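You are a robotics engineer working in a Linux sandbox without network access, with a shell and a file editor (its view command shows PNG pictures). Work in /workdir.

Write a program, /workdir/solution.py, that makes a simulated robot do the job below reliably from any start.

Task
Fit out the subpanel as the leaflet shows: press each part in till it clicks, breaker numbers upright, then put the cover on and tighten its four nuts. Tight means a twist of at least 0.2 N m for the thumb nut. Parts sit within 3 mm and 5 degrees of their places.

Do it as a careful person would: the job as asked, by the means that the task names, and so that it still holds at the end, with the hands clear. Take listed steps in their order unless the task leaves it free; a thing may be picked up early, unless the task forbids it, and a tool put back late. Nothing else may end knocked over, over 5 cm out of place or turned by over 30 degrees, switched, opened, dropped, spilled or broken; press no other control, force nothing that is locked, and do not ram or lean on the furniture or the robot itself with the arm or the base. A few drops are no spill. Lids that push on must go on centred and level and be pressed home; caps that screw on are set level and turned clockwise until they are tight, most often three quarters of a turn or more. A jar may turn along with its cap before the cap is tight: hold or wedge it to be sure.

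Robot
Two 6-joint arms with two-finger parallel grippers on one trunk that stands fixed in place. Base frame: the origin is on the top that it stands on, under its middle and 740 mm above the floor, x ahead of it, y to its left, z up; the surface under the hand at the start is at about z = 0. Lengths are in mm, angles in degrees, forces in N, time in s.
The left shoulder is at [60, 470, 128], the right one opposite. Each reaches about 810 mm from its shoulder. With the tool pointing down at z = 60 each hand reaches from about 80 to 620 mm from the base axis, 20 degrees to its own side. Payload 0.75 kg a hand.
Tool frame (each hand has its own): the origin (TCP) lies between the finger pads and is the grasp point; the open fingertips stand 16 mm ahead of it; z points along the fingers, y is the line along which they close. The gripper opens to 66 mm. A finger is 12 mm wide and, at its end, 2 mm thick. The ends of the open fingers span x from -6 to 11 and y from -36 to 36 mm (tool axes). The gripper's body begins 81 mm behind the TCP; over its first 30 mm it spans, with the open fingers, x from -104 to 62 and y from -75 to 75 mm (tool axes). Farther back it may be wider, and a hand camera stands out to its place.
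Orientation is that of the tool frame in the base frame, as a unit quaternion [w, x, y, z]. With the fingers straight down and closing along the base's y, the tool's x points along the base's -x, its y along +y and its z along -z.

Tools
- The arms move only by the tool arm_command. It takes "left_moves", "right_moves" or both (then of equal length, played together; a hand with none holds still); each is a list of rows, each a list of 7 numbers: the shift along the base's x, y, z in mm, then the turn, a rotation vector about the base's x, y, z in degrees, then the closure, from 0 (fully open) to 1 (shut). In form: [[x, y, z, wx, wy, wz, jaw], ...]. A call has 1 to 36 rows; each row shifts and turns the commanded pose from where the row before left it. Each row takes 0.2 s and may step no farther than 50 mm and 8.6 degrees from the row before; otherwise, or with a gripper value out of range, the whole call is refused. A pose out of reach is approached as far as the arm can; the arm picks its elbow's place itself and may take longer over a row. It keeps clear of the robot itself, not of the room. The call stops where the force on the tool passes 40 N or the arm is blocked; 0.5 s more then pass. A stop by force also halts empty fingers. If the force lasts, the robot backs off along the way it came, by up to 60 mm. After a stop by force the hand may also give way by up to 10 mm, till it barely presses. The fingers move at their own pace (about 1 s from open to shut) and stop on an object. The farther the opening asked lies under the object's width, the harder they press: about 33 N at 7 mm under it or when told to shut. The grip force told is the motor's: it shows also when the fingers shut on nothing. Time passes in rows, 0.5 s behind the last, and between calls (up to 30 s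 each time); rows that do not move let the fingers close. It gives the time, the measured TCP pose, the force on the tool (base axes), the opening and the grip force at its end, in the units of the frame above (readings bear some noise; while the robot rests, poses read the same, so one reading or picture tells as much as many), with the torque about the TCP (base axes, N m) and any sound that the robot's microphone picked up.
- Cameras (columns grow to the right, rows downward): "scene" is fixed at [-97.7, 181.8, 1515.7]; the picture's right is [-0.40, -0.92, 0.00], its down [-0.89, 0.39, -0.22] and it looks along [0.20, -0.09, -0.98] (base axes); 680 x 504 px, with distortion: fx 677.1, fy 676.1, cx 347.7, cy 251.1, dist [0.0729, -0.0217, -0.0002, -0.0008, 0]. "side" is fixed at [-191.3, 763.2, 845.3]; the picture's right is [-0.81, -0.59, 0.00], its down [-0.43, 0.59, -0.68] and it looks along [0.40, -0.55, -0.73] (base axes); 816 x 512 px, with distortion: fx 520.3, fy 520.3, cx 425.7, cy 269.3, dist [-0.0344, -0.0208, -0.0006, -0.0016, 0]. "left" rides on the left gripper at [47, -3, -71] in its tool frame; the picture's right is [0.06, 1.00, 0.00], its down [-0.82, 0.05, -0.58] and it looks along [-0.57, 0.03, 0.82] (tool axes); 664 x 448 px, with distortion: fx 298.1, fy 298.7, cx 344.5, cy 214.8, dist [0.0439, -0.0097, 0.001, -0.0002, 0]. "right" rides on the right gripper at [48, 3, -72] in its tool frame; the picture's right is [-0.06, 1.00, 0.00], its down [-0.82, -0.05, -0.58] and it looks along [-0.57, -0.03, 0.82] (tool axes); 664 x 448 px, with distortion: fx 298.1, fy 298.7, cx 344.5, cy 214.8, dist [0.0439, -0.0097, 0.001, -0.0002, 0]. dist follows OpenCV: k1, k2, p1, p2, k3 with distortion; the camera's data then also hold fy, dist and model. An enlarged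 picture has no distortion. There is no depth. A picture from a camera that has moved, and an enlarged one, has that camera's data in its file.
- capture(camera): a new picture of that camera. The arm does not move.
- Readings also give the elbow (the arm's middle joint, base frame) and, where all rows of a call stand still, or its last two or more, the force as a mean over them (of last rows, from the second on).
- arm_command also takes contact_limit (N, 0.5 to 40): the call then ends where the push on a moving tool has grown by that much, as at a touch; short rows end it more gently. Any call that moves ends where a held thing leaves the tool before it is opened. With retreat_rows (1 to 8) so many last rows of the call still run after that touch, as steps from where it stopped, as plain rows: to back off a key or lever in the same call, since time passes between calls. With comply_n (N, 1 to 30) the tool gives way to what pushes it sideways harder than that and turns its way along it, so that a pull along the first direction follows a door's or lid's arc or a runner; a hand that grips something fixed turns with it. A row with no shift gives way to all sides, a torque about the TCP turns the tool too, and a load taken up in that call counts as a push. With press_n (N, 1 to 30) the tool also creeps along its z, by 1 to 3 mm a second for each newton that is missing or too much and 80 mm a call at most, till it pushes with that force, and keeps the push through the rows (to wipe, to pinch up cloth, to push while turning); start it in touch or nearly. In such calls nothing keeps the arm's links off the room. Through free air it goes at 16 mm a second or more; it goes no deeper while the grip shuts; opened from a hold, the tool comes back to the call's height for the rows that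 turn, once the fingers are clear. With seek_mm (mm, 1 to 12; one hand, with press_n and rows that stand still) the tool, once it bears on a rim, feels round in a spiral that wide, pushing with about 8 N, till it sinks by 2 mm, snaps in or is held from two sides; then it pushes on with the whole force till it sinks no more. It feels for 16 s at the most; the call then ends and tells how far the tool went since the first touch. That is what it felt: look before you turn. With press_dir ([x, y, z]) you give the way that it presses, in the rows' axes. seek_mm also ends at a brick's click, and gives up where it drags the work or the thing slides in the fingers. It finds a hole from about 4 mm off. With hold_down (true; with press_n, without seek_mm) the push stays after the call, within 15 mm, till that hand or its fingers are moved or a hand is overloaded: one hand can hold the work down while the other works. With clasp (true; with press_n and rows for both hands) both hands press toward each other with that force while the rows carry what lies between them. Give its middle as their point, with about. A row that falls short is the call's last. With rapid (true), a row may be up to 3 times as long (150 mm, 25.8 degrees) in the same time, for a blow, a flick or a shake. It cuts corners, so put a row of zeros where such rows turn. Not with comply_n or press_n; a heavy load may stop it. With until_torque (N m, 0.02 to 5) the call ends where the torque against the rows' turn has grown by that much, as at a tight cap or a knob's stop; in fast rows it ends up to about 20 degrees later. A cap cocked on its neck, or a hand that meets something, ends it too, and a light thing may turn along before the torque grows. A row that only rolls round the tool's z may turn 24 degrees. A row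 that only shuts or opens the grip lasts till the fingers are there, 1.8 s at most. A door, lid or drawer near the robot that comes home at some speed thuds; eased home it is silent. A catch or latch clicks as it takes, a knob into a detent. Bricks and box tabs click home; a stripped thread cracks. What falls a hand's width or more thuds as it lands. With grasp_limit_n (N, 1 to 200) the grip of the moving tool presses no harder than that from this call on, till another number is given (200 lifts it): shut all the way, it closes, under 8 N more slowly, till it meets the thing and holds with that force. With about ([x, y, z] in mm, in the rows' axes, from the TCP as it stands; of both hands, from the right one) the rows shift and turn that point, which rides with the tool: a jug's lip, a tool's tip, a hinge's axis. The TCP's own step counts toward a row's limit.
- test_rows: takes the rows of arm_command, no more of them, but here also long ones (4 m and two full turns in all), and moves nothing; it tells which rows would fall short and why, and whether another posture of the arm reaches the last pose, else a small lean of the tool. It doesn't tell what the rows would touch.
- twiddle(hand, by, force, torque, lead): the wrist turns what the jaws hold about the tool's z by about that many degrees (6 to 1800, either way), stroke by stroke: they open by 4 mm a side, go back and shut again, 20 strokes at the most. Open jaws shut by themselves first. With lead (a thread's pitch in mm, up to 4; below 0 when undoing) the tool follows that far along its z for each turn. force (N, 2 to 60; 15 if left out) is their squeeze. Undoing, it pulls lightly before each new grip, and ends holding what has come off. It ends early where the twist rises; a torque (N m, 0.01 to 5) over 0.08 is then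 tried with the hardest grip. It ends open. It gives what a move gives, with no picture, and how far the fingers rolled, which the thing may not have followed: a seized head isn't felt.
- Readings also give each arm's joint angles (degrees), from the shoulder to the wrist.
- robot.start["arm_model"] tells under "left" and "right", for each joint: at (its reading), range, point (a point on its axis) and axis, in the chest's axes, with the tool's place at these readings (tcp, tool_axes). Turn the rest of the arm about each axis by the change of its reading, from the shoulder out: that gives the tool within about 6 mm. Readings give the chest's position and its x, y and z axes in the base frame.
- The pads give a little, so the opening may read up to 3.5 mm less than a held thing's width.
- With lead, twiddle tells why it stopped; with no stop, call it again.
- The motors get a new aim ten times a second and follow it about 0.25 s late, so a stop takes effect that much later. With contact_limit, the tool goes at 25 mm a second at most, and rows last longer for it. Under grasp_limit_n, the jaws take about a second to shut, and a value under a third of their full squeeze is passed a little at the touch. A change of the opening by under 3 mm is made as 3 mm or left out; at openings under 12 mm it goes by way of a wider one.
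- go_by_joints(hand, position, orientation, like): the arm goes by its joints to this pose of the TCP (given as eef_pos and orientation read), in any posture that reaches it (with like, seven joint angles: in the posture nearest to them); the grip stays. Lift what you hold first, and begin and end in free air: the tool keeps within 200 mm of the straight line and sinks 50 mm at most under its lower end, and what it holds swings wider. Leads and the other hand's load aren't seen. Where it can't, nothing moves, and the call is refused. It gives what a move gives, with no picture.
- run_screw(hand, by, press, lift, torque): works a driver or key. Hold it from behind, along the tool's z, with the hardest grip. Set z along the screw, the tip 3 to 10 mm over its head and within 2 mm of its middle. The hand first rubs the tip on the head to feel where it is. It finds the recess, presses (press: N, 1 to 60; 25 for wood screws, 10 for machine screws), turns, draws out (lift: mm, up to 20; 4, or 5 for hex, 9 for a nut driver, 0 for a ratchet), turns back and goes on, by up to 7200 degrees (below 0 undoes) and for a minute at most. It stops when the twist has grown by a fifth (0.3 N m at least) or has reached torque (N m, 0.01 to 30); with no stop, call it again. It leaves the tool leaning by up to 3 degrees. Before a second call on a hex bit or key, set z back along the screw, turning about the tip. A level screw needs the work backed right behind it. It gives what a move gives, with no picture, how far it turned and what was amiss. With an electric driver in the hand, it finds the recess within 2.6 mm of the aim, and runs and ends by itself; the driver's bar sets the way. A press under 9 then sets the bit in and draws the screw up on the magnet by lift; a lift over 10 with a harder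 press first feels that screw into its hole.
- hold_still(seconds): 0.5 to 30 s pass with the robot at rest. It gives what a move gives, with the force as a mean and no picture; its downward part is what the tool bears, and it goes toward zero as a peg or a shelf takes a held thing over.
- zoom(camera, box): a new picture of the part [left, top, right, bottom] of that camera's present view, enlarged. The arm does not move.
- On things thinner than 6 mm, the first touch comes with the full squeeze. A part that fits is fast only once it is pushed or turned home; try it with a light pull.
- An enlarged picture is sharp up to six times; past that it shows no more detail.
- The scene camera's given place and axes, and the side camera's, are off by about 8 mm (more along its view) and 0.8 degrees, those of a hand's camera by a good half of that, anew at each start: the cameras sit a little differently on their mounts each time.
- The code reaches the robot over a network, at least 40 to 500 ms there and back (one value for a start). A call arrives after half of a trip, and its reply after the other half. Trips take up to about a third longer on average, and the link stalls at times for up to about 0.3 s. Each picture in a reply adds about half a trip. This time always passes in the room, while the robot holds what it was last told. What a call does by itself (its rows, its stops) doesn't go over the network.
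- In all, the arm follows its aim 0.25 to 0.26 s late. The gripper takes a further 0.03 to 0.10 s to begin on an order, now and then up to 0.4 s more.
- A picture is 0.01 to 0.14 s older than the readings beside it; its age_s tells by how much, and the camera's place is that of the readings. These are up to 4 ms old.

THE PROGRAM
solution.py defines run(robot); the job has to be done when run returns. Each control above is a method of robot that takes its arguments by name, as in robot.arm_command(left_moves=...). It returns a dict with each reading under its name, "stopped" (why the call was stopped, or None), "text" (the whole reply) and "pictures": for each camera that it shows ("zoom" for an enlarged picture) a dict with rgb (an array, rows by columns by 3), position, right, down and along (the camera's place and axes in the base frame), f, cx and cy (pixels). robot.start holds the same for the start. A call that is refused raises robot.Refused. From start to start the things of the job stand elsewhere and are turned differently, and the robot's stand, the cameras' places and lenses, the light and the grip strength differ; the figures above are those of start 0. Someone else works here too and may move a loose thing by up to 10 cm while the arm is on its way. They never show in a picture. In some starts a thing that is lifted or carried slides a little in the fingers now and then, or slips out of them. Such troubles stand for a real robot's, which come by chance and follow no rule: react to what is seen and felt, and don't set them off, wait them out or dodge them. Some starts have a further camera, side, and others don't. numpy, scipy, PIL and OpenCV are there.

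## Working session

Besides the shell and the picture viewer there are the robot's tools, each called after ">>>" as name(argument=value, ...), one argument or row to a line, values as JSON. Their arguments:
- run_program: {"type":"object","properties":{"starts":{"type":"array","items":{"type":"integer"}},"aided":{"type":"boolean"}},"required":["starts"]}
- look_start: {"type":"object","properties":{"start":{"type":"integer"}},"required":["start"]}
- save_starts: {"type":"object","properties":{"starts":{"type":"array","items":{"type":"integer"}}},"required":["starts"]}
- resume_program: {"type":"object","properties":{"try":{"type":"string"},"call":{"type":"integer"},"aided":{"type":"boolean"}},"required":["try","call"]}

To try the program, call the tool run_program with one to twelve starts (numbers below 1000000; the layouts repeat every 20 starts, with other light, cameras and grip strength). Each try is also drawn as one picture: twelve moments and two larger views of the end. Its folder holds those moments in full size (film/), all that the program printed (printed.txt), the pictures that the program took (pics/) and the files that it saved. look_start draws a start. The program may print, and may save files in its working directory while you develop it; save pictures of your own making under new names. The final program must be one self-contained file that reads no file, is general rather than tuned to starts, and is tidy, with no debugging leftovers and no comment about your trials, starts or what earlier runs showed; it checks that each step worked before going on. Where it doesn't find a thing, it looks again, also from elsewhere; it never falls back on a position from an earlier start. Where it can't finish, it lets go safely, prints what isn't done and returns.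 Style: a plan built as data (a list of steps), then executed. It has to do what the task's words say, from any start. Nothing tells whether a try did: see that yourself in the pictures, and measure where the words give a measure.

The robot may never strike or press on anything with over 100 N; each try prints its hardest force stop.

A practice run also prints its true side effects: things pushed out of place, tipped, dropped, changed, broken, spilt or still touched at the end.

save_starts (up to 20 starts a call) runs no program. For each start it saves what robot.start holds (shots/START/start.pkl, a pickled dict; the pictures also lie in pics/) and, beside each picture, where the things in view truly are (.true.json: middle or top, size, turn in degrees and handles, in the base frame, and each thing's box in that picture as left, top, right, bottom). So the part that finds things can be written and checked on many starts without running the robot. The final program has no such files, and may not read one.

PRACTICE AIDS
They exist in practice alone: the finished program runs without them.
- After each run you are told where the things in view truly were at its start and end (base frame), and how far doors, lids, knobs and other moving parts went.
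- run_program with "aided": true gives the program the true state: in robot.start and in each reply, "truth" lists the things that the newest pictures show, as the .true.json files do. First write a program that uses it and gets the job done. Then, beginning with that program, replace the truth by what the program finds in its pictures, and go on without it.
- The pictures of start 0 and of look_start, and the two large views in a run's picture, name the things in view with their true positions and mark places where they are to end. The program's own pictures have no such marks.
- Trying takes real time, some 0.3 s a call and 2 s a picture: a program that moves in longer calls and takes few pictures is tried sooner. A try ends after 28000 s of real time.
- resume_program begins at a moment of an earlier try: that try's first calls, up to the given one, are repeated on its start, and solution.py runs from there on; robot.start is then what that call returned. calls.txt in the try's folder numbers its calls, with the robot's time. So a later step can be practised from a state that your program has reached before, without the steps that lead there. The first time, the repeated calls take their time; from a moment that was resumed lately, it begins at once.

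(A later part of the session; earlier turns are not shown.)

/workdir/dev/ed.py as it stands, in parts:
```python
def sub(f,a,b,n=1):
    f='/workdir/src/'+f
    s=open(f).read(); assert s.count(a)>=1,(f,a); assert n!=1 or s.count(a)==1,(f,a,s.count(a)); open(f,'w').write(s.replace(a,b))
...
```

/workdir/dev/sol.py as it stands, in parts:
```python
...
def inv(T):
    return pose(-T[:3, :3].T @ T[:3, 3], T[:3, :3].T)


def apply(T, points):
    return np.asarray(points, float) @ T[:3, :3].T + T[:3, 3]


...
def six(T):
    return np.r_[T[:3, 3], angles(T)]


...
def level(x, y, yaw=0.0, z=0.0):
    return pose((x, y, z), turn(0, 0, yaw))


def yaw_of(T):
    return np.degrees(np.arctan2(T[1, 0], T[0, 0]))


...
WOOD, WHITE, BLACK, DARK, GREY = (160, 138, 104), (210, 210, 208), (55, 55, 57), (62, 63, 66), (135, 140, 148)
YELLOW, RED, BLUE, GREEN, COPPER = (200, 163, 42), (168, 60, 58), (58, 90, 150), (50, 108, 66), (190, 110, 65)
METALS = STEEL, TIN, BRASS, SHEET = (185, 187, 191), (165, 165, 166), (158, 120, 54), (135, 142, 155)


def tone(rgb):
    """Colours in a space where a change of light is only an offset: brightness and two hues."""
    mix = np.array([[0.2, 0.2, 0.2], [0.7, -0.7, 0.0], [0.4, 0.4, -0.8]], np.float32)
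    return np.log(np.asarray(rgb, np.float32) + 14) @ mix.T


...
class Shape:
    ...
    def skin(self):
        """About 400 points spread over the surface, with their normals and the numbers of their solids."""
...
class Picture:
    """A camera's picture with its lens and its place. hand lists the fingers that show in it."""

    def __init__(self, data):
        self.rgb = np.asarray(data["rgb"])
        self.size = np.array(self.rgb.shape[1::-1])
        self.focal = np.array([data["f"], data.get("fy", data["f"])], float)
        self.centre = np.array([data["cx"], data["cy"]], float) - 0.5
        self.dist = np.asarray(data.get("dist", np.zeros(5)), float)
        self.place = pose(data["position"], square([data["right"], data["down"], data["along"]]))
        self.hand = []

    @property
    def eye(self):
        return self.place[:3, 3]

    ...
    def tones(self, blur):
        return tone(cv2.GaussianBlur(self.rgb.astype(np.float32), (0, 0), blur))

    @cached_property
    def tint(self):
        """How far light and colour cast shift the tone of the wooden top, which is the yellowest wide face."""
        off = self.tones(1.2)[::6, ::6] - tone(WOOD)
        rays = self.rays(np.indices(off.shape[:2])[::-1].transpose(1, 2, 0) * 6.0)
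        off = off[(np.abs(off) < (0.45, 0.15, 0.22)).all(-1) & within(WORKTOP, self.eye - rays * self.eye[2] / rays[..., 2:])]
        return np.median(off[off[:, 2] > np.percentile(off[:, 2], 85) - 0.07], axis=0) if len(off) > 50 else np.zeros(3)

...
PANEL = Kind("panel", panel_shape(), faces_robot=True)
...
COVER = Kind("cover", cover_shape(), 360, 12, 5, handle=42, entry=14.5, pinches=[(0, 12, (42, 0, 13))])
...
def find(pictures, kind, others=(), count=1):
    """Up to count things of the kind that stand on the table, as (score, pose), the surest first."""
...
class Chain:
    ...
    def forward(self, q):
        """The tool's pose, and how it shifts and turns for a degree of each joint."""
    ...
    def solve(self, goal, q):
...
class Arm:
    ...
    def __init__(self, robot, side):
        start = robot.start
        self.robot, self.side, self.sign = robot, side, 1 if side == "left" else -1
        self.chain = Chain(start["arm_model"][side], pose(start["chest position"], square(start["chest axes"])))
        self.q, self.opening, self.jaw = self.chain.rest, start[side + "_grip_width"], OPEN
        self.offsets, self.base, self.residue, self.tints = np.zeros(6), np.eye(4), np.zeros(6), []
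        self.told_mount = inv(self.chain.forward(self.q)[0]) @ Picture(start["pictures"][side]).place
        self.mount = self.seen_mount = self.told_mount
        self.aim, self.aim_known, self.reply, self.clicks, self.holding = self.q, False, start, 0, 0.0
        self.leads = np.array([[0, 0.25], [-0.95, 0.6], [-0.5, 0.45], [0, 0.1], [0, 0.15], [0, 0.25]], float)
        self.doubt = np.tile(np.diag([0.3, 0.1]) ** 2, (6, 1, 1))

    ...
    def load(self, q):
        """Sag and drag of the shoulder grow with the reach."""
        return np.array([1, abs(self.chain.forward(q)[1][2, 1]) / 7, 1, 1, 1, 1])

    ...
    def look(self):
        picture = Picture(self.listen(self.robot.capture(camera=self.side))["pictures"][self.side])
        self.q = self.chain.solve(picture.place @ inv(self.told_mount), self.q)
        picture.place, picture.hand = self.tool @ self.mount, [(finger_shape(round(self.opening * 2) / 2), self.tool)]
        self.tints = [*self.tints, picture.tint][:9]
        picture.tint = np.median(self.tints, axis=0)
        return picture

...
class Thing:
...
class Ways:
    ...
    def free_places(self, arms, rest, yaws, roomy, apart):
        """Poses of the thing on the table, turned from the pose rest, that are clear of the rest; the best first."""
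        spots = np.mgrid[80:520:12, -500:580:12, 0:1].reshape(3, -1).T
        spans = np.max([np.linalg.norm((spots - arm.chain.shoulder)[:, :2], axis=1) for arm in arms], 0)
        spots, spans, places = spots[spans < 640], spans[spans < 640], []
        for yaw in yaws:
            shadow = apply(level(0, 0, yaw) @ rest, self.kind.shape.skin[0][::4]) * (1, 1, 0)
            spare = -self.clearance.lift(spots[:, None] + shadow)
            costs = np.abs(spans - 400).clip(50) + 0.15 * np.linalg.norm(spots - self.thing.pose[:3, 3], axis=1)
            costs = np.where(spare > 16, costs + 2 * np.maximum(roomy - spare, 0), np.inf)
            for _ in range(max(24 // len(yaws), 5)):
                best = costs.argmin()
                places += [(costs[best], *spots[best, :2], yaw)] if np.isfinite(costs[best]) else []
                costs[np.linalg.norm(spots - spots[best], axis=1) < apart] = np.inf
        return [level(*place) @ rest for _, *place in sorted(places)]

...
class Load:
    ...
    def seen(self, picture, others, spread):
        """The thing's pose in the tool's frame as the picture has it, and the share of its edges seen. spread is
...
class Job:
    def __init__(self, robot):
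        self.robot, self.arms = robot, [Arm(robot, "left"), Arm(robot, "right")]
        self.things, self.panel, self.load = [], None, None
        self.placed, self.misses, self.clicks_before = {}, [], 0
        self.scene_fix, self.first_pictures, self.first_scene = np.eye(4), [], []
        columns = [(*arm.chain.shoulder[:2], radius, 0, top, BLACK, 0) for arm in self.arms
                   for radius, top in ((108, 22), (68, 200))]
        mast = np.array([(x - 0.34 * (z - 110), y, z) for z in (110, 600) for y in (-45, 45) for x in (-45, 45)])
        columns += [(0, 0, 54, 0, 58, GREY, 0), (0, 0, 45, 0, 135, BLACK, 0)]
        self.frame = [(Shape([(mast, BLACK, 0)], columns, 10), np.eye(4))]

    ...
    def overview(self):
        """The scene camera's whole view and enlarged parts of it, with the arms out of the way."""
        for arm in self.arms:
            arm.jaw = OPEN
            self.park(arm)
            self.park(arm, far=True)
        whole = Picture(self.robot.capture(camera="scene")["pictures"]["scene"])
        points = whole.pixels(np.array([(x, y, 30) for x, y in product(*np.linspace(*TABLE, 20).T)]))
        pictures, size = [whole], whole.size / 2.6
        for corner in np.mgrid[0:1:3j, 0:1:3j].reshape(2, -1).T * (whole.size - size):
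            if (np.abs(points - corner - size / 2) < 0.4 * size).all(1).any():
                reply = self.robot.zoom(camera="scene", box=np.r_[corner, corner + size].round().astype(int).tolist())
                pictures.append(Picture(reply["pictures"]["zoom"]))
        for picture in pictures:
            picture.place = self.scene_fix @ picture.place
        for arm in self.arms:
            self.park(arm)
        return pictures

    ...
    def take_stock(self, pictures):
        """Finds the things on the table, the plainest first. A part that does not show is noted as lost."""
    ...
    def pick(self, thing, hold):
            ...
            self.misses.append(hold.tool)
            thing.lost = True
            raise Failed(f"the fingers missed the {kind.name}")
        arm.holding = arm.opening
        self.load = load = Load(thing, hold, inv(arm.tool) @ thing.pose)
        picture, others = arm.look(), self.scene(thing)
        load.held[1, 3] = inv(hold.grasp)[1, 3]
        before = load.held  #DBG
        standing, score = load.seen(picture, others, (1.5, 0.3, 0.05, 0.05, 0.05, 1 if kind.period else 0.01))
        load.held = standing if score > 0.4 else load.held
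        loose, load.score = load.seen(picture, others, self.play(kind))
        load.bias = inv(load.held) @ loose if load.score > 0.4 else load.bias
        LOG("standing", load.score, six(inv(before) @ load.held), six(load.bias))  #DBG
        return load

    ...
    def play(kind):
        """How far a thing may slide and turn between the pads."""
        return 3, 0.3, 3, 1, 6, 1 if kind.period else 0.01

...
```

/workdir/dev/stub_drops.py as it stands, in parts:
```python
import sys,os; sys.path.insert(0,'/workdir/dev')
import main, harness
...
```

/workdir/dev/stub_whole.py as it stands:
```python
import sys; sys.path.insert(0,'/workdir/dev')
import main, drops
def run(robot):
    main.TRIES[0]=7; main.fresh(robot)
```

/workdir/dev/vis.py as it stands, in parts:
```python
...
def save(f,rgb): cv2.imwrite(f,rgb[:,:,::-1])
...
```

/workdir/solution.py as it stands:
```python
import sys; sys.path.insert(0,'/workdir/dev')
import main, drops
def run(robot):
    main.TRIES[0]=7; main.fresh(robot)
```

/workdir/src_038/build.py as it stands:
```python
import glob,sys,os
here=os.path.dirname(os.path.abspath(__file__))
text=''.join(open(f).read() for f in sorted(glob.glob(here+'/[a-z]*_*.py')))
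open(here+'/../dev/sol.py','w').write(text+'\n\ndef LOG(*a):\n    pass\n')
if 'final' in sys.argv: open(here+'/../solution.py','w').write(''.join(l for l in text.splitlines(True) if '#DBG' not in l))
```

View /workdir/runs/040_start102/pics/601_scene.png

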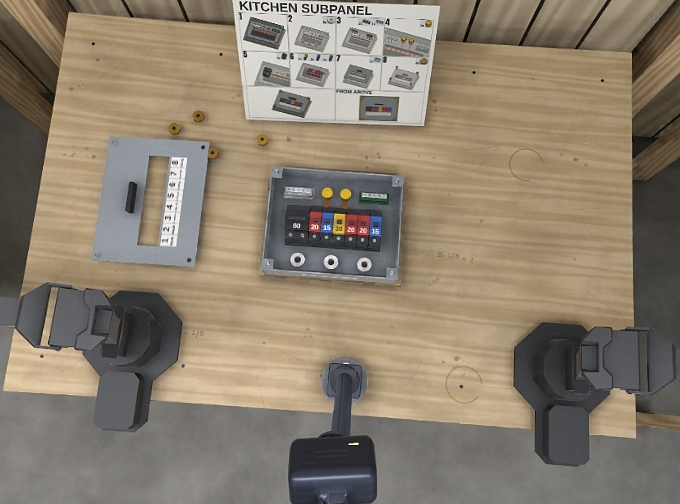

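View /workdir/runs/040_start102/pics/014_scene.png

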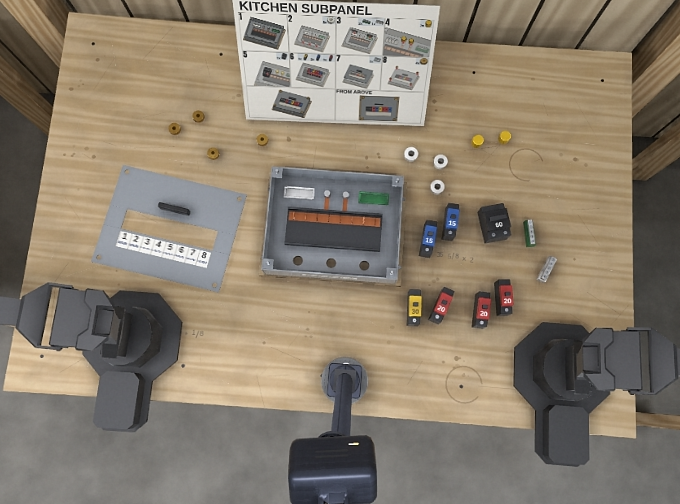

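```bash
cd /workdir; cat > /tmp/e4.py <<'EOF'
import sys; sys.path.insert(0,'/workdir/dev')
from ed import *
sub('a_geo.py','''METALS = STEEL, TIN, BRASS, SHEET = (185, 187, 191), (165, 165, 166), (158, 120, 54), (135, 142, 155)
''','''METALS = STEEL, TIN, BRASS, SHEET = (185, 187, 191), (165, 165, 166), (158, 120, 54), (135, 142, 155)
MIX, GLOOM = np.float32([[0.2, 0.2, 0.2], [0.7, -0.7, 0.0], [0.4, 0.4, -0.8]]), 14
''')
sub('a_geo.py','''    mix = np.array([[0.2, 0.2, 0.2], [0.7, -0.7, 0.0], [0.4, 0.4, -0.8]], np.float32)
    return np.log(np.asarray(rgb, np.float32) + 14) @ mix.T
''','''    return np.log(np.asarray(rgb, np.float32) + GLOOM) @ MIX.T
''')
sub('a_geo.py','''    """A camera's picture with its lens and its place. hand lists the fingers that show in it."""

    def __init__(self, data):
        self.rgb = np.asarray(data["rgb"])
''','''    """A camera's picture with its lens, its place and the gains for its colours. hand lists the fingers that show in it."""

    def __init__(self, data, gains=(1, 1, 1)):
        self.rgb, self.gains = np.asarray(data["rgb"]), np.float32(gains)
''')
sub('a_geo.py','''cv2.GaussianBlur(self.rgb.astype(np.float32), (0, 0), blur))

    @cached_property
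    def tint(self):
        """How far light and colour cast shift the tone of the wooden top, which is the yellowest wide face."""
''','''cv2.GaussianBlur(self.rgb * self.gains, (0, 0), blur))

    @cached_property
    def tint(self):
        return self.cast((0.45, 0.15, 0.22))

    def white_balance(self):
        """The gains that take the colour cast out of a picture that shows much of the wooden top."""
        return WOOD / (np.exp(np.linalg.solve(MIX, tone(WOOD) + self.cast((0.6, 1, 1)) * (0, 1, 1))) - GLOOM)

    def cast(self, limits):
        """How far, within these limits, the tone of the wooden top is off. It is the yellowest wide face."""
''')
sub('a_geo.py','(np.abs(off) < (0.45, 0.15, 0.22)).all(-1)','(np.abs(off) < limits).all(-1)')
sub('d_arm.py','''        self.told_mount = inv(self.chain.forward(self.q)[0]) @ Picture(start["pictures"][side]).place
''','''        picture = Picture(start["pictures"][side])
        self.told_mount, self.gains = inv(self.chain.forward(self.q)[0]) @ picture.place, picture.white_balance()
''')
sub('d_arm.py','["pictures"][self.side])\n        self.q = ','["pictures"][self.side], self.gains)\n        self.q = ')
sub('f_job.py','''        self.scene_fix, self.first_pictures, self.first_scene = np.eye(4), [], []
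''','''        self.scene_fix, self.first_pictures, self.first_scene = np.eye(4), [], []
        self.gains = Picture(robot.start["pictures"]["scene"]).white_balance()
''')
sub('f_job.py','["pictures"]["scene"])\n        points','["pictures"]["scene"], self.gains)\n        points')
sub('f_job.py','Picture(reply["pictures"]["zoom"])','Picture(reply["pictures"]["zoom"], self.gains)')
sub('e_ways.py','''        spots, spans, places = spots[spans < 640], spans[spans < 640], []
        for yaw in yaws:
            shadow = apply(level(0, 0, yaw) @ rest, self.kind.shape.skin[0][::4]) * (1, 1, 0)
''','''        spots, spans, places, shape = spots[spans < 640], spans[spans < 640], [], self.kind.shape
        body = np.vstack([shape.skin[0], shape.points[::4]]) if self.kind is COVER else shape.skin[0][::4]
        for yaw in yaws:
            shadow = apply(level(0, 0, yaw) @ rest, body) * (1, 1, 0)
''')
sub('f_job.py','''        standing, score = load.seen(picture, others, (1.5, 0.3, 0.05, 0.05, 0.05, 1 if kind.period else 0.01))
        load.held = standing if score > 0.4 else load.held
        loose, load.score = load.seen(picture, others, self.play(kind))
        load.bias = inv(load.held) @ loose if load.score > 0.4 else load.bias
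''','''        if kind is not COVER:  # the table tells how far off a small thing is; the cover's far edges do that better
            standing, score = load.seen(picture, others, (1.5, 0.3, 0.05, 0.05, 0.05, 1 if kind.period else 0.01))
            load.held = standing if score > 0.4 else load.held
        loose, load.score = load.seen(picture, others, self.play(kind))
        if load.score > 0.4:
            off = inv(load.held) @ loose
            load.held = load.held @ level(*off[:2, 3], yaw_of(off)) if kind is COVER else load.held
            load.bias = inv(load.held) @ loose
''')
EOF
python /tmp/e4.py; python src/build.py; cd dev; cat > /tmp/t2.py <<'EOF'
import sys; sys.path.insert(0,'/workdir/dev')
from harness import *
from sol import *
import vis,glob
for d in ('040_start121','040_start101'):
    fs=sorted(glob.glob(f'/workdir/runs/{d}/pics/*.png')); g=Picture(vis.load(f'/workdir/runs/{d}/pics/000_scene.png')).white_balance()
    pics=[Picture(vis.load(f),g) for f in fs if f[-9:] in('scene.png','_zoom.png') and 10<int(f.split('/')[-1][:3])<23]
    print(d,g,[p.tint for p in pics[:3]])
    class R: start=pickle.load(open('/workdir/shots/1/start.pkl','rb'))
    job=Job(R); f=find(pics,PANEL); print([(s,six(T)) for s,T in f])
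    job.things=[Thing(PANEL,f[0][1],True)]; job.panel=job.things[0]
    sol.LOG=print; job.take_stock(pics); print('lost',[t.kind.name for t in job.things if t.lost])
    vis.save(f'/tmp/bal_{d}.png',np.clip(pics[0].rgb*g,0,255).astype(np.uint8))
EOF
python /tmp/t2.py
```

```text
040_start121 [0.68 1.07 1.41] [array([-0.01,  0.  ,  0.  ], dtype=float32), array([-0.04,  0.  ,  0.01], dtype=float32), array([ 0., -0.,  0.], dtype=float32)]
[(np.float64(0.6484012299206904), array([ 348.14, -132.58,    0.  ,    0.  ,    0.  ,    0.16]))]
stock cover [(0.76, [269.8, 246.2, -23.2])]
stock leaflet [(0.79, [562.6, -62.2, -0.9])]
stock double breaker [(0.51, [366.5, -493.1, -11.0])]
stock red breaker [(0.67, [238.9, -514.2, 6.2]), (0.65, [239.8, -442.3, 9.7]), (0.61, [282.0, -395.0, -0.3])]
stock blue breaker [(0.77, [389.3, -407.1, -7.6]), (0.76, [351.2, -345.5, 2.5])]
stock yellow breaker [(0.63, [203.0, -343.1, 12.0])]
stock ground bar [(0.45, [352.8, -589.3, 66.9])]
stock bushing [(0.74, [510.3, -458.0, 6.2]), (0.7, [510.3, -308.3, 2.3]), (0.69, [512.9, -362.8, 3.5])]
stock lug cover [(0.71, [558.9, -572.9, 1.2]), (0.58, [558.6, -514.1, 1.1])]
stock neutral bar [(0.7, [261.1, -590.0, 54.9])]
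stock thumb nut [(0.79, [470.9, 189.7, -2.7]), (0.78, [526.5, 34.5, -0.1]), (0.67, [544.0, 206.8, -3.0]), (0.64, [472.2, 286.6, -1.1])]
stock ground bar [(0.45, [352.8, -589.3, 66.9])]
lost []
040_start101 [0.99 1.01 0.99] [array([-0.07,  0.  , -0.  ], dtype=float32), array([-0.04, -0.  ,  0.  ], dtype=float32), array([-0.04, -0.  ,  0.  ], dtype=float32)]
[(np.float64(0.7417682777367165), array([ 358.65, -132.22,    0.  ,    0.  ,    0.  ,    1.19]))]
stock cover [(0.92, [273.7, 245.6, -22.2])]
stock leaflet [(0.71, [574.9, -58.0, 0.4])]
stock double breaker [(0.65, [385.7, -496.0, -9.9])]
stock red breaker [(0.59, [298.0, -398.6, 0.2]), (0.39, [254.9, -520.8, 6.3]), (0.2, [255.5, -447.5, 9.8])]
stock blue breaker [(0.7, [407.4, -408.7, -6.5]), (0.7, [368.0, -347.1, 3.4])]
stock yellow breaker [(0.58, [216.7, -348.3, 11.5])]
stock ground bar [(0.56, [373.1, -594.2, 67.6])]
stock bushing [(0.93, [529.7, -458.3, 2.4]), (0.92, [530.5, -362.0, 2.7]), (0.91, [526.7, -307.0, -4.4])]
stock lug cover [(0.84, [580.3, -516.2, -0.0]), (0.81, [580.8, -574.0, 0.3])]
stock neutral bar [(0.85, [281.2, -596.8, 55.7])]
stock thumb nut [(0.85, [535.7, 38.7, 0.5]), (0.8, [549.8, 211.8, 0.3]), (0.79, [476.4, 194.5, -4.9]), (0.79, [476.5, 290.2, 1.2])]
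stock red breaker [(0.39, [254.9, -520.8, 6.3]), (0.2, [255.5, -447.5, 9.8])]
lost []
```

```bash
cd /workdir; awk 'length>130 && !/#DBG/{print FILENAME": "FNR}' src/*_*.py; cp dev/stub_whole.py solution.py
```

```text
(no output)
```

>>> run_program(
  starts=[121,102,107,2013,2081,2085,2007,2040],
)

```text
start 121: the program ran to its end; ended at 1412 s after 735 calls; force stops 0; side effects: none; picture: runs/046_start121/film.png
truly, at the start (base frame, mm): panel cover middle [262.0, 230.0, 13.0], turned -113.0 degrees; cable bushing middle [505.0, -328.0, 11.0], turned -85.0 degrees; cable bushing middle [508.0, -384.0, 11.0], turned -105.0 degrees; cable bushing middle [506.0, -480.0, 11.0], turned -95.0 degrees; neutral bar middle [254.0, -615.0, 13.0], turned -35.0 degrees; ground bar middle [346.0, -613.0, 13.0], turned -23.0 degrees; lug cover middle [554.0, -539.0, 12.0], turned -82.0 degrees; lug cover middle [554.0, -597.0, 12.0], turned -119.0 degrees; double breaker middle [360.0, -515.0, 35.0], turned -101.0 degrees; red breaker middle [231.0, -538.0, 35.0], turned -85.0 degrees; blue breaker middle [384.0, -428.0, 35.0], turned -97.0 degrees; yellow breaker middle [195.0, -364.0, 35.0], turned -80.0 degrees; red breaker middle [232.0, -465.0, 35.0], turned -81.0 degrees; red breaker middle [275.0, -416.0, 35.0], turned -91.0 degrees; blue breaker middle [346.0, -366.0, 35.0], turned -87.0 degrees; thumb nut middle [521.0, 18.0, 8.0], turned -65.0 degrees
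truly, at the end (base frame, mm): panel cover middle [339.0, -151.0, 81.0], turned -90.0 degrees; cable bushing middle [258.0, -225.0, 16.0], turned -57.0 degrees; cable bushing middle [258.0, -150.0, 16.0], turned -158.0 degrees; cable bushing middle [258.0, -75.0, 16.0], turned -97.0 degrees; neutral bar middle [416.0, -64.0, 27.0], turned 90.0 degrees; ground bar middle [416.0, -236.0, 27.0], turned 90.0 degrees; lug cover middle [416.0, -171.0, 26.0], turned -75.0 degrees; lug cover middle [416.0, -129.0, 26.0], turned -87.0 degrees; double breaker middle [335.0, -71.0, 55.0], turned -91.0 degrees; red breaker middle [335.0, -216.0, 55.0], turned -90.0 degrees; blue breaker middle [335.0, -242.0, 55.0], turned -89.0 degrees; yellow breaker middle [335.0, -163.0, 55.0], turned -89.0 degrees; red breaker middle [335.0, -189.0, 55.0], turned -90.0 degrees; red breaker middle [335.0, -110.0, 55.0], turned -90.0 degrees; blue breaker middle [335.0, -137.0, 55.0], turned -90.0 degrees; thumb nut middle [236.0, -284.0, 78.0], turned -138.0 degrees
DONE

start 102: the program ran to its end; ended at 1701 s after 838 calls; force stops 0; side effects: none; picture: runs/046_start102/film.png
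truly, at the start (base frame, mm): panel cover middle [315.0, 423.0, 13.0], turned -99.0 degrees; cable bushing middle [529.0, -115.0, 11.0], turned -126.0 degrees; cable bushing middle [516.0, -184.0, 11.0], turned -110.0 degrees; cable bushing middle [454.0, -179.0, 11.0], turned -58.0 degrees; neutral bar middle [281.0, -434.0, 13.0], turned -25.0 degrees; ground bar middle [362.0, -395.0, 13.0], turned 8.0 degrees; lug cover middle [574.0, -268.0, 12.0], turned -94.0 degrees; lug cover middle [588.0, -331.0, 12.0], turned -118.0 degrees; double breaker middle [376.0, -311.0, 35.0], turned -75.0 degrees; red breaker middle [207.0, -336.0, 35.0], turned -84.0 degrees; blue breaker middle [371.0, -212.0, 35.0], turned -94.0 degrees; yellow breaker middle [169.0, -140.0, 35.0], turned -88.0 degrees; red breaker middle [176.0, -288.0, 35.0], turned -94.0 degrees; red breaker middle [179.0, -201.0, 35.0], turned -111.0 degrees; blue breaker middle [328.0, -164.0, 35.0], turned -96.0 degrees; thumb nut middle [539.0, 234.0, 8.0], turned -110.0 degrees
truly, at the end (base frame, mm): panel cover middle [339.0, 51.0, 81.0], turned -90.0 degrees; cable bushing middle [258.0, -25.0, 16.0], turned -157.0 degrees; cable bushing middle [258.0, 125.0, 16.0], turned 11.0 degrees; cable bushing middle [258.0, 50.0, 16.0], turned -87.0 degrees; neutral bar middle [416.0, 136.0, 27.0], turned 91.0 degrees; ground bar middle [416.0, -36.0, 27.0], turned 90.0 degrees; lug cover middle [416.0, 71.0, 26.0], turned -163.0 degrees; lug cover middle [416.0, 29.0, 26.0], turned -81.0 degrees; double breaker middle [335.0, 129.0, 55.0], turned -89.0 degrees; red breaker middle [335.0, -16.0, 55.0], turned -90.0 degrees; blue breaker middle [335.0, -42.0, 55.0], turned -89.0 degrees; yellow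 breaker middle [335.0, 37.0, 55.0], turned -89.0 degrees; red breaker middle [335.0, 11.0, 55.0], turned -90.0 degrees; red breaker middle [335.0, 90.0, 55.0], turned -89.0 degrees; blue breaker middle [335.0, 63.0, 55.0], turned -90.0 degrees; thumb nut middle [236.0, -84.0, 78.0], turned 157.0 degrees
thumb nut 2: the left hand lost what it held
DONE

start 107: the program ran to its end; ended at 1856 s after 938 calls; force stops 2, the hardest at 41 N; side effects: none; picture: runs/046_start107/film.png
truly, at the start (base frame, mm): panel cover middle [298.0, 431.0, 13.0], turned -105.0 degrees; cable bushing middle [462.0, -160.0, 11.0], turned -93.0 degrees; cable bushing middle [490.0, -242.0, 11.0], turned -86.0 degrees; cable bushing middle [483.0, -296.0, 11.0], turned -75.0 degrees; neutral bar middle [208.0, -370.0, 13.0], turned 3.0 degrees; ground bar middle [358.0, -369.0, 13.0], turned -16.0 degrees; lug cover middle [466.0, -347.0, 12.0], turned -111.0 degrees; lug cover middle [552.0, -369.0, 12.0], turned -66.0 degrees; double breaker middle [361.0, -283.0, 35.0], turned -78.0 degrees; red breaker middle [251.0, -326.0, 35.0], turned -93.0 degrees; blue breaker middle [365.0, -218.0, 35.0], turned -90.0 degrees; yellow breaker middle [270.0, -159.0, 35.0], turned -106.0 degrees; red breaker middle [178.0, -268.0, 35.0], turned -92.0 degrees; red breaker middle [227.0, -216.0, 35.0], turned -97.0 degrees; blue breaker middle [381.0, -147.0, 35.0], turned -91.0 degrees; thumb nut middle [521.0, 225.0, 8.0], turned -107.0 degrees
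truly, at the end (base frame, mm): panel cover middle [340.0, 51.0, 81.0], turned -90.0 degrees; cable bushing middle [258.0, -25.0, 16.0], turned -108.0 degrees; cable bushing middle [258.0, 50.0, 16.0], turned -115.0 degrees; cable bushing middle [258.0, 125.0, 16.0], turned 60.0 degrees; neutral bar middle [416.0, 136.0, 27.0], turned 89.0 degrees; ground bar middle [416.0, -36.0, 27.0], turned 89.0 degrees; lug cover middle [416.0, 71.0, 26.0], turned 100.0 degrees; lug cover middle [416.0, 29.0, 26.0], turned -29.0 degrees; double breaker middle [335.0, 129.0, 55.0], turned -90.0 degrees; red breaker middle [335.0, -16.0, 55.0], turned -90.0 degrees; blue breaker middle [335.0, -42.0, 55.0], turned -89.0 degrees; yellow breaker middle [335.0, 37.0, 55.0], turned -89.0 degrees; red breaker middle [335.0, 10.0, 55.0], turned -90.0 degrees; red breaker middle [335.0, 90.0, 55.0], turned -89.0 degrees; blue breaker middle [335.0, 63.0, 55.0], turned -89.0 degrees; thumb nut middle [236.0, -84.0, 78.0], turned -130.0 degrees
ground bar: the ground bar did not click
thumb nut 1: the left hand lost what it held
DONE

start 2013: the program ran to its end; ended at 2235 s after 919 calls; force stops 2, the hardest at 43 N; side effects: none; picture: runs/046_start2013/film.png
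truly, at the start (base frame, mm): panel cover middle [306.0, 506.0, 13.0], turned -85.0 degrees; cable bushing middle [499.0, -16.0, 11.0], turned -84.0 degrees; cable bushing middle [476.0, -78.0, 11.0], turned -57.0 degrees; cable bushing middle [554.0, -136.0, 11.0], turned -112.0 degrees; neutral bar middle [136.0, -267.0, 13.0], turned -1.0 degrees; ground bar middle [241.0, -266.0, 13.0], turned -37.0 degrees; lug cover middle [525.0, -190.0, 12.0], turned -60.0 degrees; lug cover middle [385.0, -323.0, 12.0], turned -90.0 degrees; double breaker middle [368.0, -214.0, 35.0], turned -98.0 degrees; red breaker middle [133.0, -117.0, 35.0], turned -73.0 degrees; blue breaker middle [349.0, -121.0, 35.0], turned -119.0 degrees; yellow breaker middle [226.0, -45.0, 35.0], turned -117.0 degrees; red breaker middle [263.0, -193.0, 35.0], turned -88.0 degrees; red breaker middle [232.0, -124.0, 35.0], turned -102.0 degrees; blue breaker middle [353.0, -51.0, 35.0], turned -86.0 degrees; thumb nut middle [502.0, 368.0, 8.0], turned -95.0 degrees
truly, at the end (base frame, mm): panel cover middle [306.0, 506.0, 13.0], turned -85.0 degrees; cable bushing middle [258.0, 75.0, 16.0], turned 10.0 degrees; cable bushing middle [258.0, 225.0, 16.0], turned 48.0 degrees; cable bushing middle [258.0, 150.0, 16.0], turned 16.0 degrees; neutral bar middle [416.0, 236.0, 27.0], turned -90.0 degrees; ground bar middle [416.0, 64.0, 27.0], turned -90.0 degrees; lug cover middle [416.0, 171.0, 26.0], turned 51.0 degrees; lug cover middle [479.0, 424.0, 12.0], turned -52.0 degrees; double breaker middle [368.0, -214.0, 35.0], turned -98.0 degrees; red breaker middle [133.0, -117.0, 35.0], turned -73.0 degrees; blue breaker middle [349.0, -121.0, 35.0], turned -119.0 degrees; yellow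 breaker middle [226.0, -45.0, 35.0], turned -117.0 degrees; red breaker middle [263.0, -193.0, 35.0], turned -88.0 degrees; red breaker middle [232.0, -124.0, 35.0], turned -102.0 degrees; blue breaker middle [353.0, -51.0, 35.0], turned -86.0 degrees; thumb nut middle [502.0, 368.0, 8.0], turned -95.0 degrees
lug cover 1: the fingers missed the lug cover
lug cover 2: the right hand lost what it held
lug cover 2: the lug cover did not click
lug cover 2: the lug cover is not where it was
lug cover 2: the fingers missed the lug cover
lug cover 2: the lug cover does not stand up
lug cover 2: the fingers missed the lug cover
lug cover 2: the lug cover does not stand up
GAVE UP lug cover 2

start 2081: the program ran to its end; ended at 1524 s after 779 calls; force stops 0; side effects: none; picture: runs/046_start2081/film.png
truly, at the start (base frame, mm): panel cover middle [262.0, 230.0, 13.0], turned -113.0 degrees; cable bushing middle [505.0, -328.0, 11.0], turned -85.0 degrees; cable bushing middle [508.0, -384.0, 11.0], turned -105.0 degrees; cable bushing middle [506.0, -480.0, 11.0], turned -95.0 degrees; neutral bar middle [254.0, -615.0, 13.0], turned -35.0 degrees; ground bar middle [346.0, -613.0, 13.0], turned -23.0 degrees; lug cover middle [554.0, -539.0, 12.0], turned -82.0 degrees; lug cover middle [554.0, -597.0, 12.0], turned -119.0 degrees; double breaker middle [360.0, -515.0, 35.0], turned -101.0 degrees; red breaker middle [231.0, -538.0, 35.0], turned -85.0 degrees; blue breaker middle [384.0, -428.0, 35.0], turned -97.0 degrees; yellow breaker middle [195.0, -364.0, 35.0], turned -80.0 degrees; red breaker middle [232.0, -465.0, 35.0], turned -81.0 degrees; red breaker middle [275.0, -416.0, 35.0], turned -91.0 degrees; blue breaker middle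 [346.0, -366.0, 35.0], turned -87.0 degrees; thumb nut middle [521.0, 18.0, 8.0], turned -65.0 degrees
truly, at the end (base frame, mm): panel cover middle [340.0, -150.0, 81.0], turned -90.0 degrees; cable bushing middle [258.0, -225.0, 16.0], turned -58.0 degrees; cable bushing middle [258.0, -150.0, 16.0], turned -147.0 degrees; cable bushing middle [258.0, -75.0, 16.0], turned -93.0 degrees; neutral bar middle [416.0, -64.0, 27.0], turned 90.0 degrees; ground bar middle [416.0, -236.0, 27.0], turned 89.0 degrees; lug cover middle [416.0, -129.0, 26.0], turned -61.0 degrees; lug cover middle [416.0, -171.0, 26.0], turned -96.0 degrees; double breaker middle [335.0, -71.0, 55.0], turned -90.0 degrees; red breaker middle [335.0, -216.0, 55.0], turned -89.0 degrees; blue breaker middle [335.0, -242.0, 55.0], turned -90.0 degrees; yellow breaker middle [335.0, -163.0, 55.0], turned -89.0 degrees; red breaker middle [335.0, -189.0, 55.0], turned -90.0 degrees; red breaker middle [335.0, -110.0, 55.0], turned -90.0 degrees; blue breaker middle [335.0, -137.0, 55.0], turned -90.0 degrees; thumb nut middle [236.0, -284.0, 78.0], turned -135.0 degrees
thumb nut 3: the fingers missed the thumb nut
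DONE

start 2085: the program ran to its end; ended at 2092 s after 1045 calls; force stops 0; side effects: none; picture: runs/046_start2085/film.png
truly, at the start (base frame, mm): panel cover middle [304.0, 477.0, 13.0], turned -85.0 degrees; cable bushing middle [467.0, -95.0, 11.0], turned -76.0 degrees; cable bushing middle [474.0, -149.0, 11.0], turned -74.0 degrees; cable bushing middle [480.0, -242.0, 11.0], turned -108.0 degrees; neutral bar middle [187.0, -340.0, 13.0], turned 29.0 degrees; ground bar middle [292.0, -381.0, 13.0], turned -18.0 degrees; lug cover middle [402.0, -326.0, 12.0], turned -72.0 degrees; lug cover middle [542.0, -332.0, 12.0], turned -120.0 degrees; double breaker middle [368.0, -254.0, 35.0], turned -98.0 degrees; red breaker middle [230.0, -278.0, 35.0], turned -88.0 degrees; blue breaker middle [369.0, -162.0, 35.0], turned -75.0 degrees; yellow breaker middle [146.0, -20.0, 35.0], turned -100.0 degrees; red breaker middle [270.0, -221.0, 35.0], turned -86.0 degrees; red breaker middle [205.0, -82.0, 35.0], turned -110.0 degrees; blue breaker middle [334.0, -99.0, 35.0], turned -89.0 degrees; thumb nut middle [546.0, 315.0, 8.0], turned -70.0 degrees
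truly, at the end (base frame, mm): panel cover middle [339.0, 101.0, 81.0], turned -90.0 degrees; cable bushing middle [258.0, 25.0, 16.0], turned -158.0 degrees; cable bushing middle [258.0, 175.0, 16.0], turned 30.0 degrees; cable bushing middle [258.0, 100.0, 16.0], turned -8.0 degrees; neutral bar middle [416.0, 186.0, 27.0], turned -90.0 degrees; lug cover middle [416.0, 121.0, 26.0], turned 18.0 degrees; double breaker middle [335.0, 179.0, 55.0], turned -89.0 degrees; red breaker middle [335.0, 60.0, 55.0], turned -89.0 degrees; blue breaker middle [335.0, 8.0, 55.0], turned -90.0 degrees; yellow breaker middle [335.0, 87.0, 55.0], turned -90.0 degrees; red breaker middle [335.0, 34.0, 55.0], turned -90.0 degrees; red breaker middle [335.0, 140.0, 55.0], turned -90.0 degrees; blue breaker middle [335.0, 113.0, 55.0], turned -90.0 degrees; thumb nut middle [444.0, 234.0, 78.0], turned -104.0 degrees; thumb nut middle [236.0, 234.0, 78.0], turned 165.0 degrees; thumb nut middle [444.0, -34.0, 78.0], turned 102.0 degrees
red breaker in slot 6: the right hand lost what it held
red breaker in slot 7: the right hand lost what it held
blue breaker in slot 8: the right hand lost what it held
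cover: the left hand lost what it held
DONE

start 2007: the program ran to its end; ended at 1731 s after 927 calls; force stops 0; side effects: none; picture: runs/046_start2007/film.png
truly, at the start (base frame, mm): panel cover middle [298.0, 431.0, 13.0], turned -105.0 degrees; cable bushing middle [462.0, -160.0, 11.0], turned -93.0 degrees; cable bushing middle [490.0, -242.0, 11.0], turned -86.0 degrees; cable bushing middle [483.0, -296.0, 11.0], turned -75.0 degrees; neutral bar middle [208.0, -370.0, 13.0], turned 3.0 degrees; ground bar middle [358.0, -369.0, 13.0], turned -16.0 degrees; lug cover middle [466.0, -347.0, 12.0], turned -111.0 degrees; lug cover middle [552.0, -369.0, 12.0], turned -66.0 degrees; double breaker middle [361.0, -283.0, 35.0], turned -78.0 degrees; red breaker middle [251.0, -326.0, 35.0], turned -93.0 degrees; blue breaker middle [365.0, -218.0, 35.0], turned -90.0 degrees; yellow breaker middle [270.0, -159.0, 35.0], turned -106.0 degrees; red breaker middle [178.0, -268.0, 35.0], turned -92.0 degrees; red breaker middle [227.0, -216.0, 35.0], turned -97.0 degrees; blue breaker middle [381.0, -147.0, 35.0], turned -91.0 degrees; thumb nut middle [521.0, 225.0, 8.0], turned -107.0 degrees
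truly, at the end (base frame, mm): panel cover middle [339.0, 51.0, 81.0], turned -90.0 degrees; cable bushing middle [258.0, -25.0, 16.0], turned -111.0 degrees; cable bushing middle [258.0, 50.0, 16.0], turned -113.0 degrees; cable bushing middle [258.0, 125.0, 16.0], turned 64.0 degrees; neutral bar middle [416.0, 136.0, 27.0], turned 90.0 degrees; ground bar middle [416.0, -36.0, 27.0], turned 90.0 degrees; lug cover middle [416.0, 71.0, 26.0], turned 113.0 degrees; lug cover middle [416.0, 29.0, 26.0], turned -42.0 degrees; double breaker middle [335.0, 129.0, 55.0], turned -90.0 degrees; red breaker middle [335.0, -16.0, 55.0], turned -90.0 degrees; blue breaker middle [335.0, -42.0, 55.0], turned -90.0 degrees; yellow breaker middle [335.0, 37.0, 55.0], turned -90.0 degrees; red breaker middle [335.0, 10.0, 55.0], turned -90.0 degrees; red breaker middle [335.0, 90.0, 55.0], turned -89.0 degrees; blue breaker middle [335.0, 63.0, 55.0], turned -90.0 degrees; thumb nut middle [236.0, -84.0, 78.0], turned -169.0 degrees
lug cover 1: the lug cover has slid too far in the fingers
blue breaker in slot 8: the right hand lost what it held
DONE

start 2040: the program ran to its end; ended at 1538 s after 847 calls; force stops 0; side effects: none; picture: runs/046_start2040/film.png
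truly, at the start (base frame, mm): panel cover middle [297.0, 490.0, 13.0], turned -90.0 degrees; cable bushing middle [503.0, -80.0, 11.0], turned -121.0 degrees; cable bushing middle [361.0, -99.0, 11.0], turned -86.0 degrees; cable bushing middle [444.0, -204.0, 11.0], turned -82.0 degrees; neutral bar middle [180.0, -375.0, 13.0], turned 20.0 degrees; ground bar middle [294.0, -378.0, 13.0], turned -28.0 degrees; lug cover middle [497.0, -261.0, 12.0], turned -84.0 degrees; lug cover middle [439.0, -294.0, 12.0], turned -85.0 degrees; double breaker middle [318.0, -277.0, 35.0], turned -88.0 degrees; red breaker middle [94.0, -226.0, 35.0], turned -56.0 degrees; blue breaker middle [331.0, -182.0, 35.0], turned -100.0 degrees; yellow breaker middle [154.0, -110.0, 35.0], turned -84.0 degrees; red breaker middle [209.0, -271.0, 35.0], turned -71.0 degrees; red breaker middle [195.0, -182.0, 35.0], turned -119.0 degrees; blue breaker middle [282.0, -114.0, 35.0], turned -90.0 degrees; thumb nut middle [459.0, 332.0, 8.0], turned -85.0 degrees
truly, at the end (base frame, mm): panel cover middle [290.0, 101.0, 81.0], turned -90.0 degrees; cable bushing middle [208.0, 25.0, 16.0], turned -115.0 degrees; cable bushing middle [208.0, 175.0, 16.0], turned 166.0 degrees; cable bushing middle [208.0, 100.0, 16.0], turned 68.0 degrees; neutral bar middle [366.0, 186.0, 27.0], turned -90.0 degrees; ground bar middle [366.0, 14.0, 27.0], turned 90.0 degrees; lug cover middle [366.0, 121.0, 26.0], turned -122.0 degrees; lug cover middle [366.0, 79.0, 26.0], turned -49.0 degrees; double breaker middle [285.0, 179.0, 55.0], turned -90.0 degrees; red breaker middle [285.0, 60.0, 55.0], turned -90.0 degrees; blue breaker middle [285.0, 8.0, 55.0], turned -89.0 degrees; yellow breaker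 middle [285.0, 87.0, 55.0], turned -90.0 degrees; red breaker middle [285.0, 34.0, 55.0], turned -90.0 degrees; red breaker middle [285.0, 140.0, 55.0], turned -89.0 degrees; blue breaker middle [285.0, 113.0, 55.0], turned -90.0 degrees; thumb nut middle [186.0, 234.0, 78.0], turned -135.0 degrees
main breaker in slots 1 and 2: the double breaker is not where it was
DONE
```

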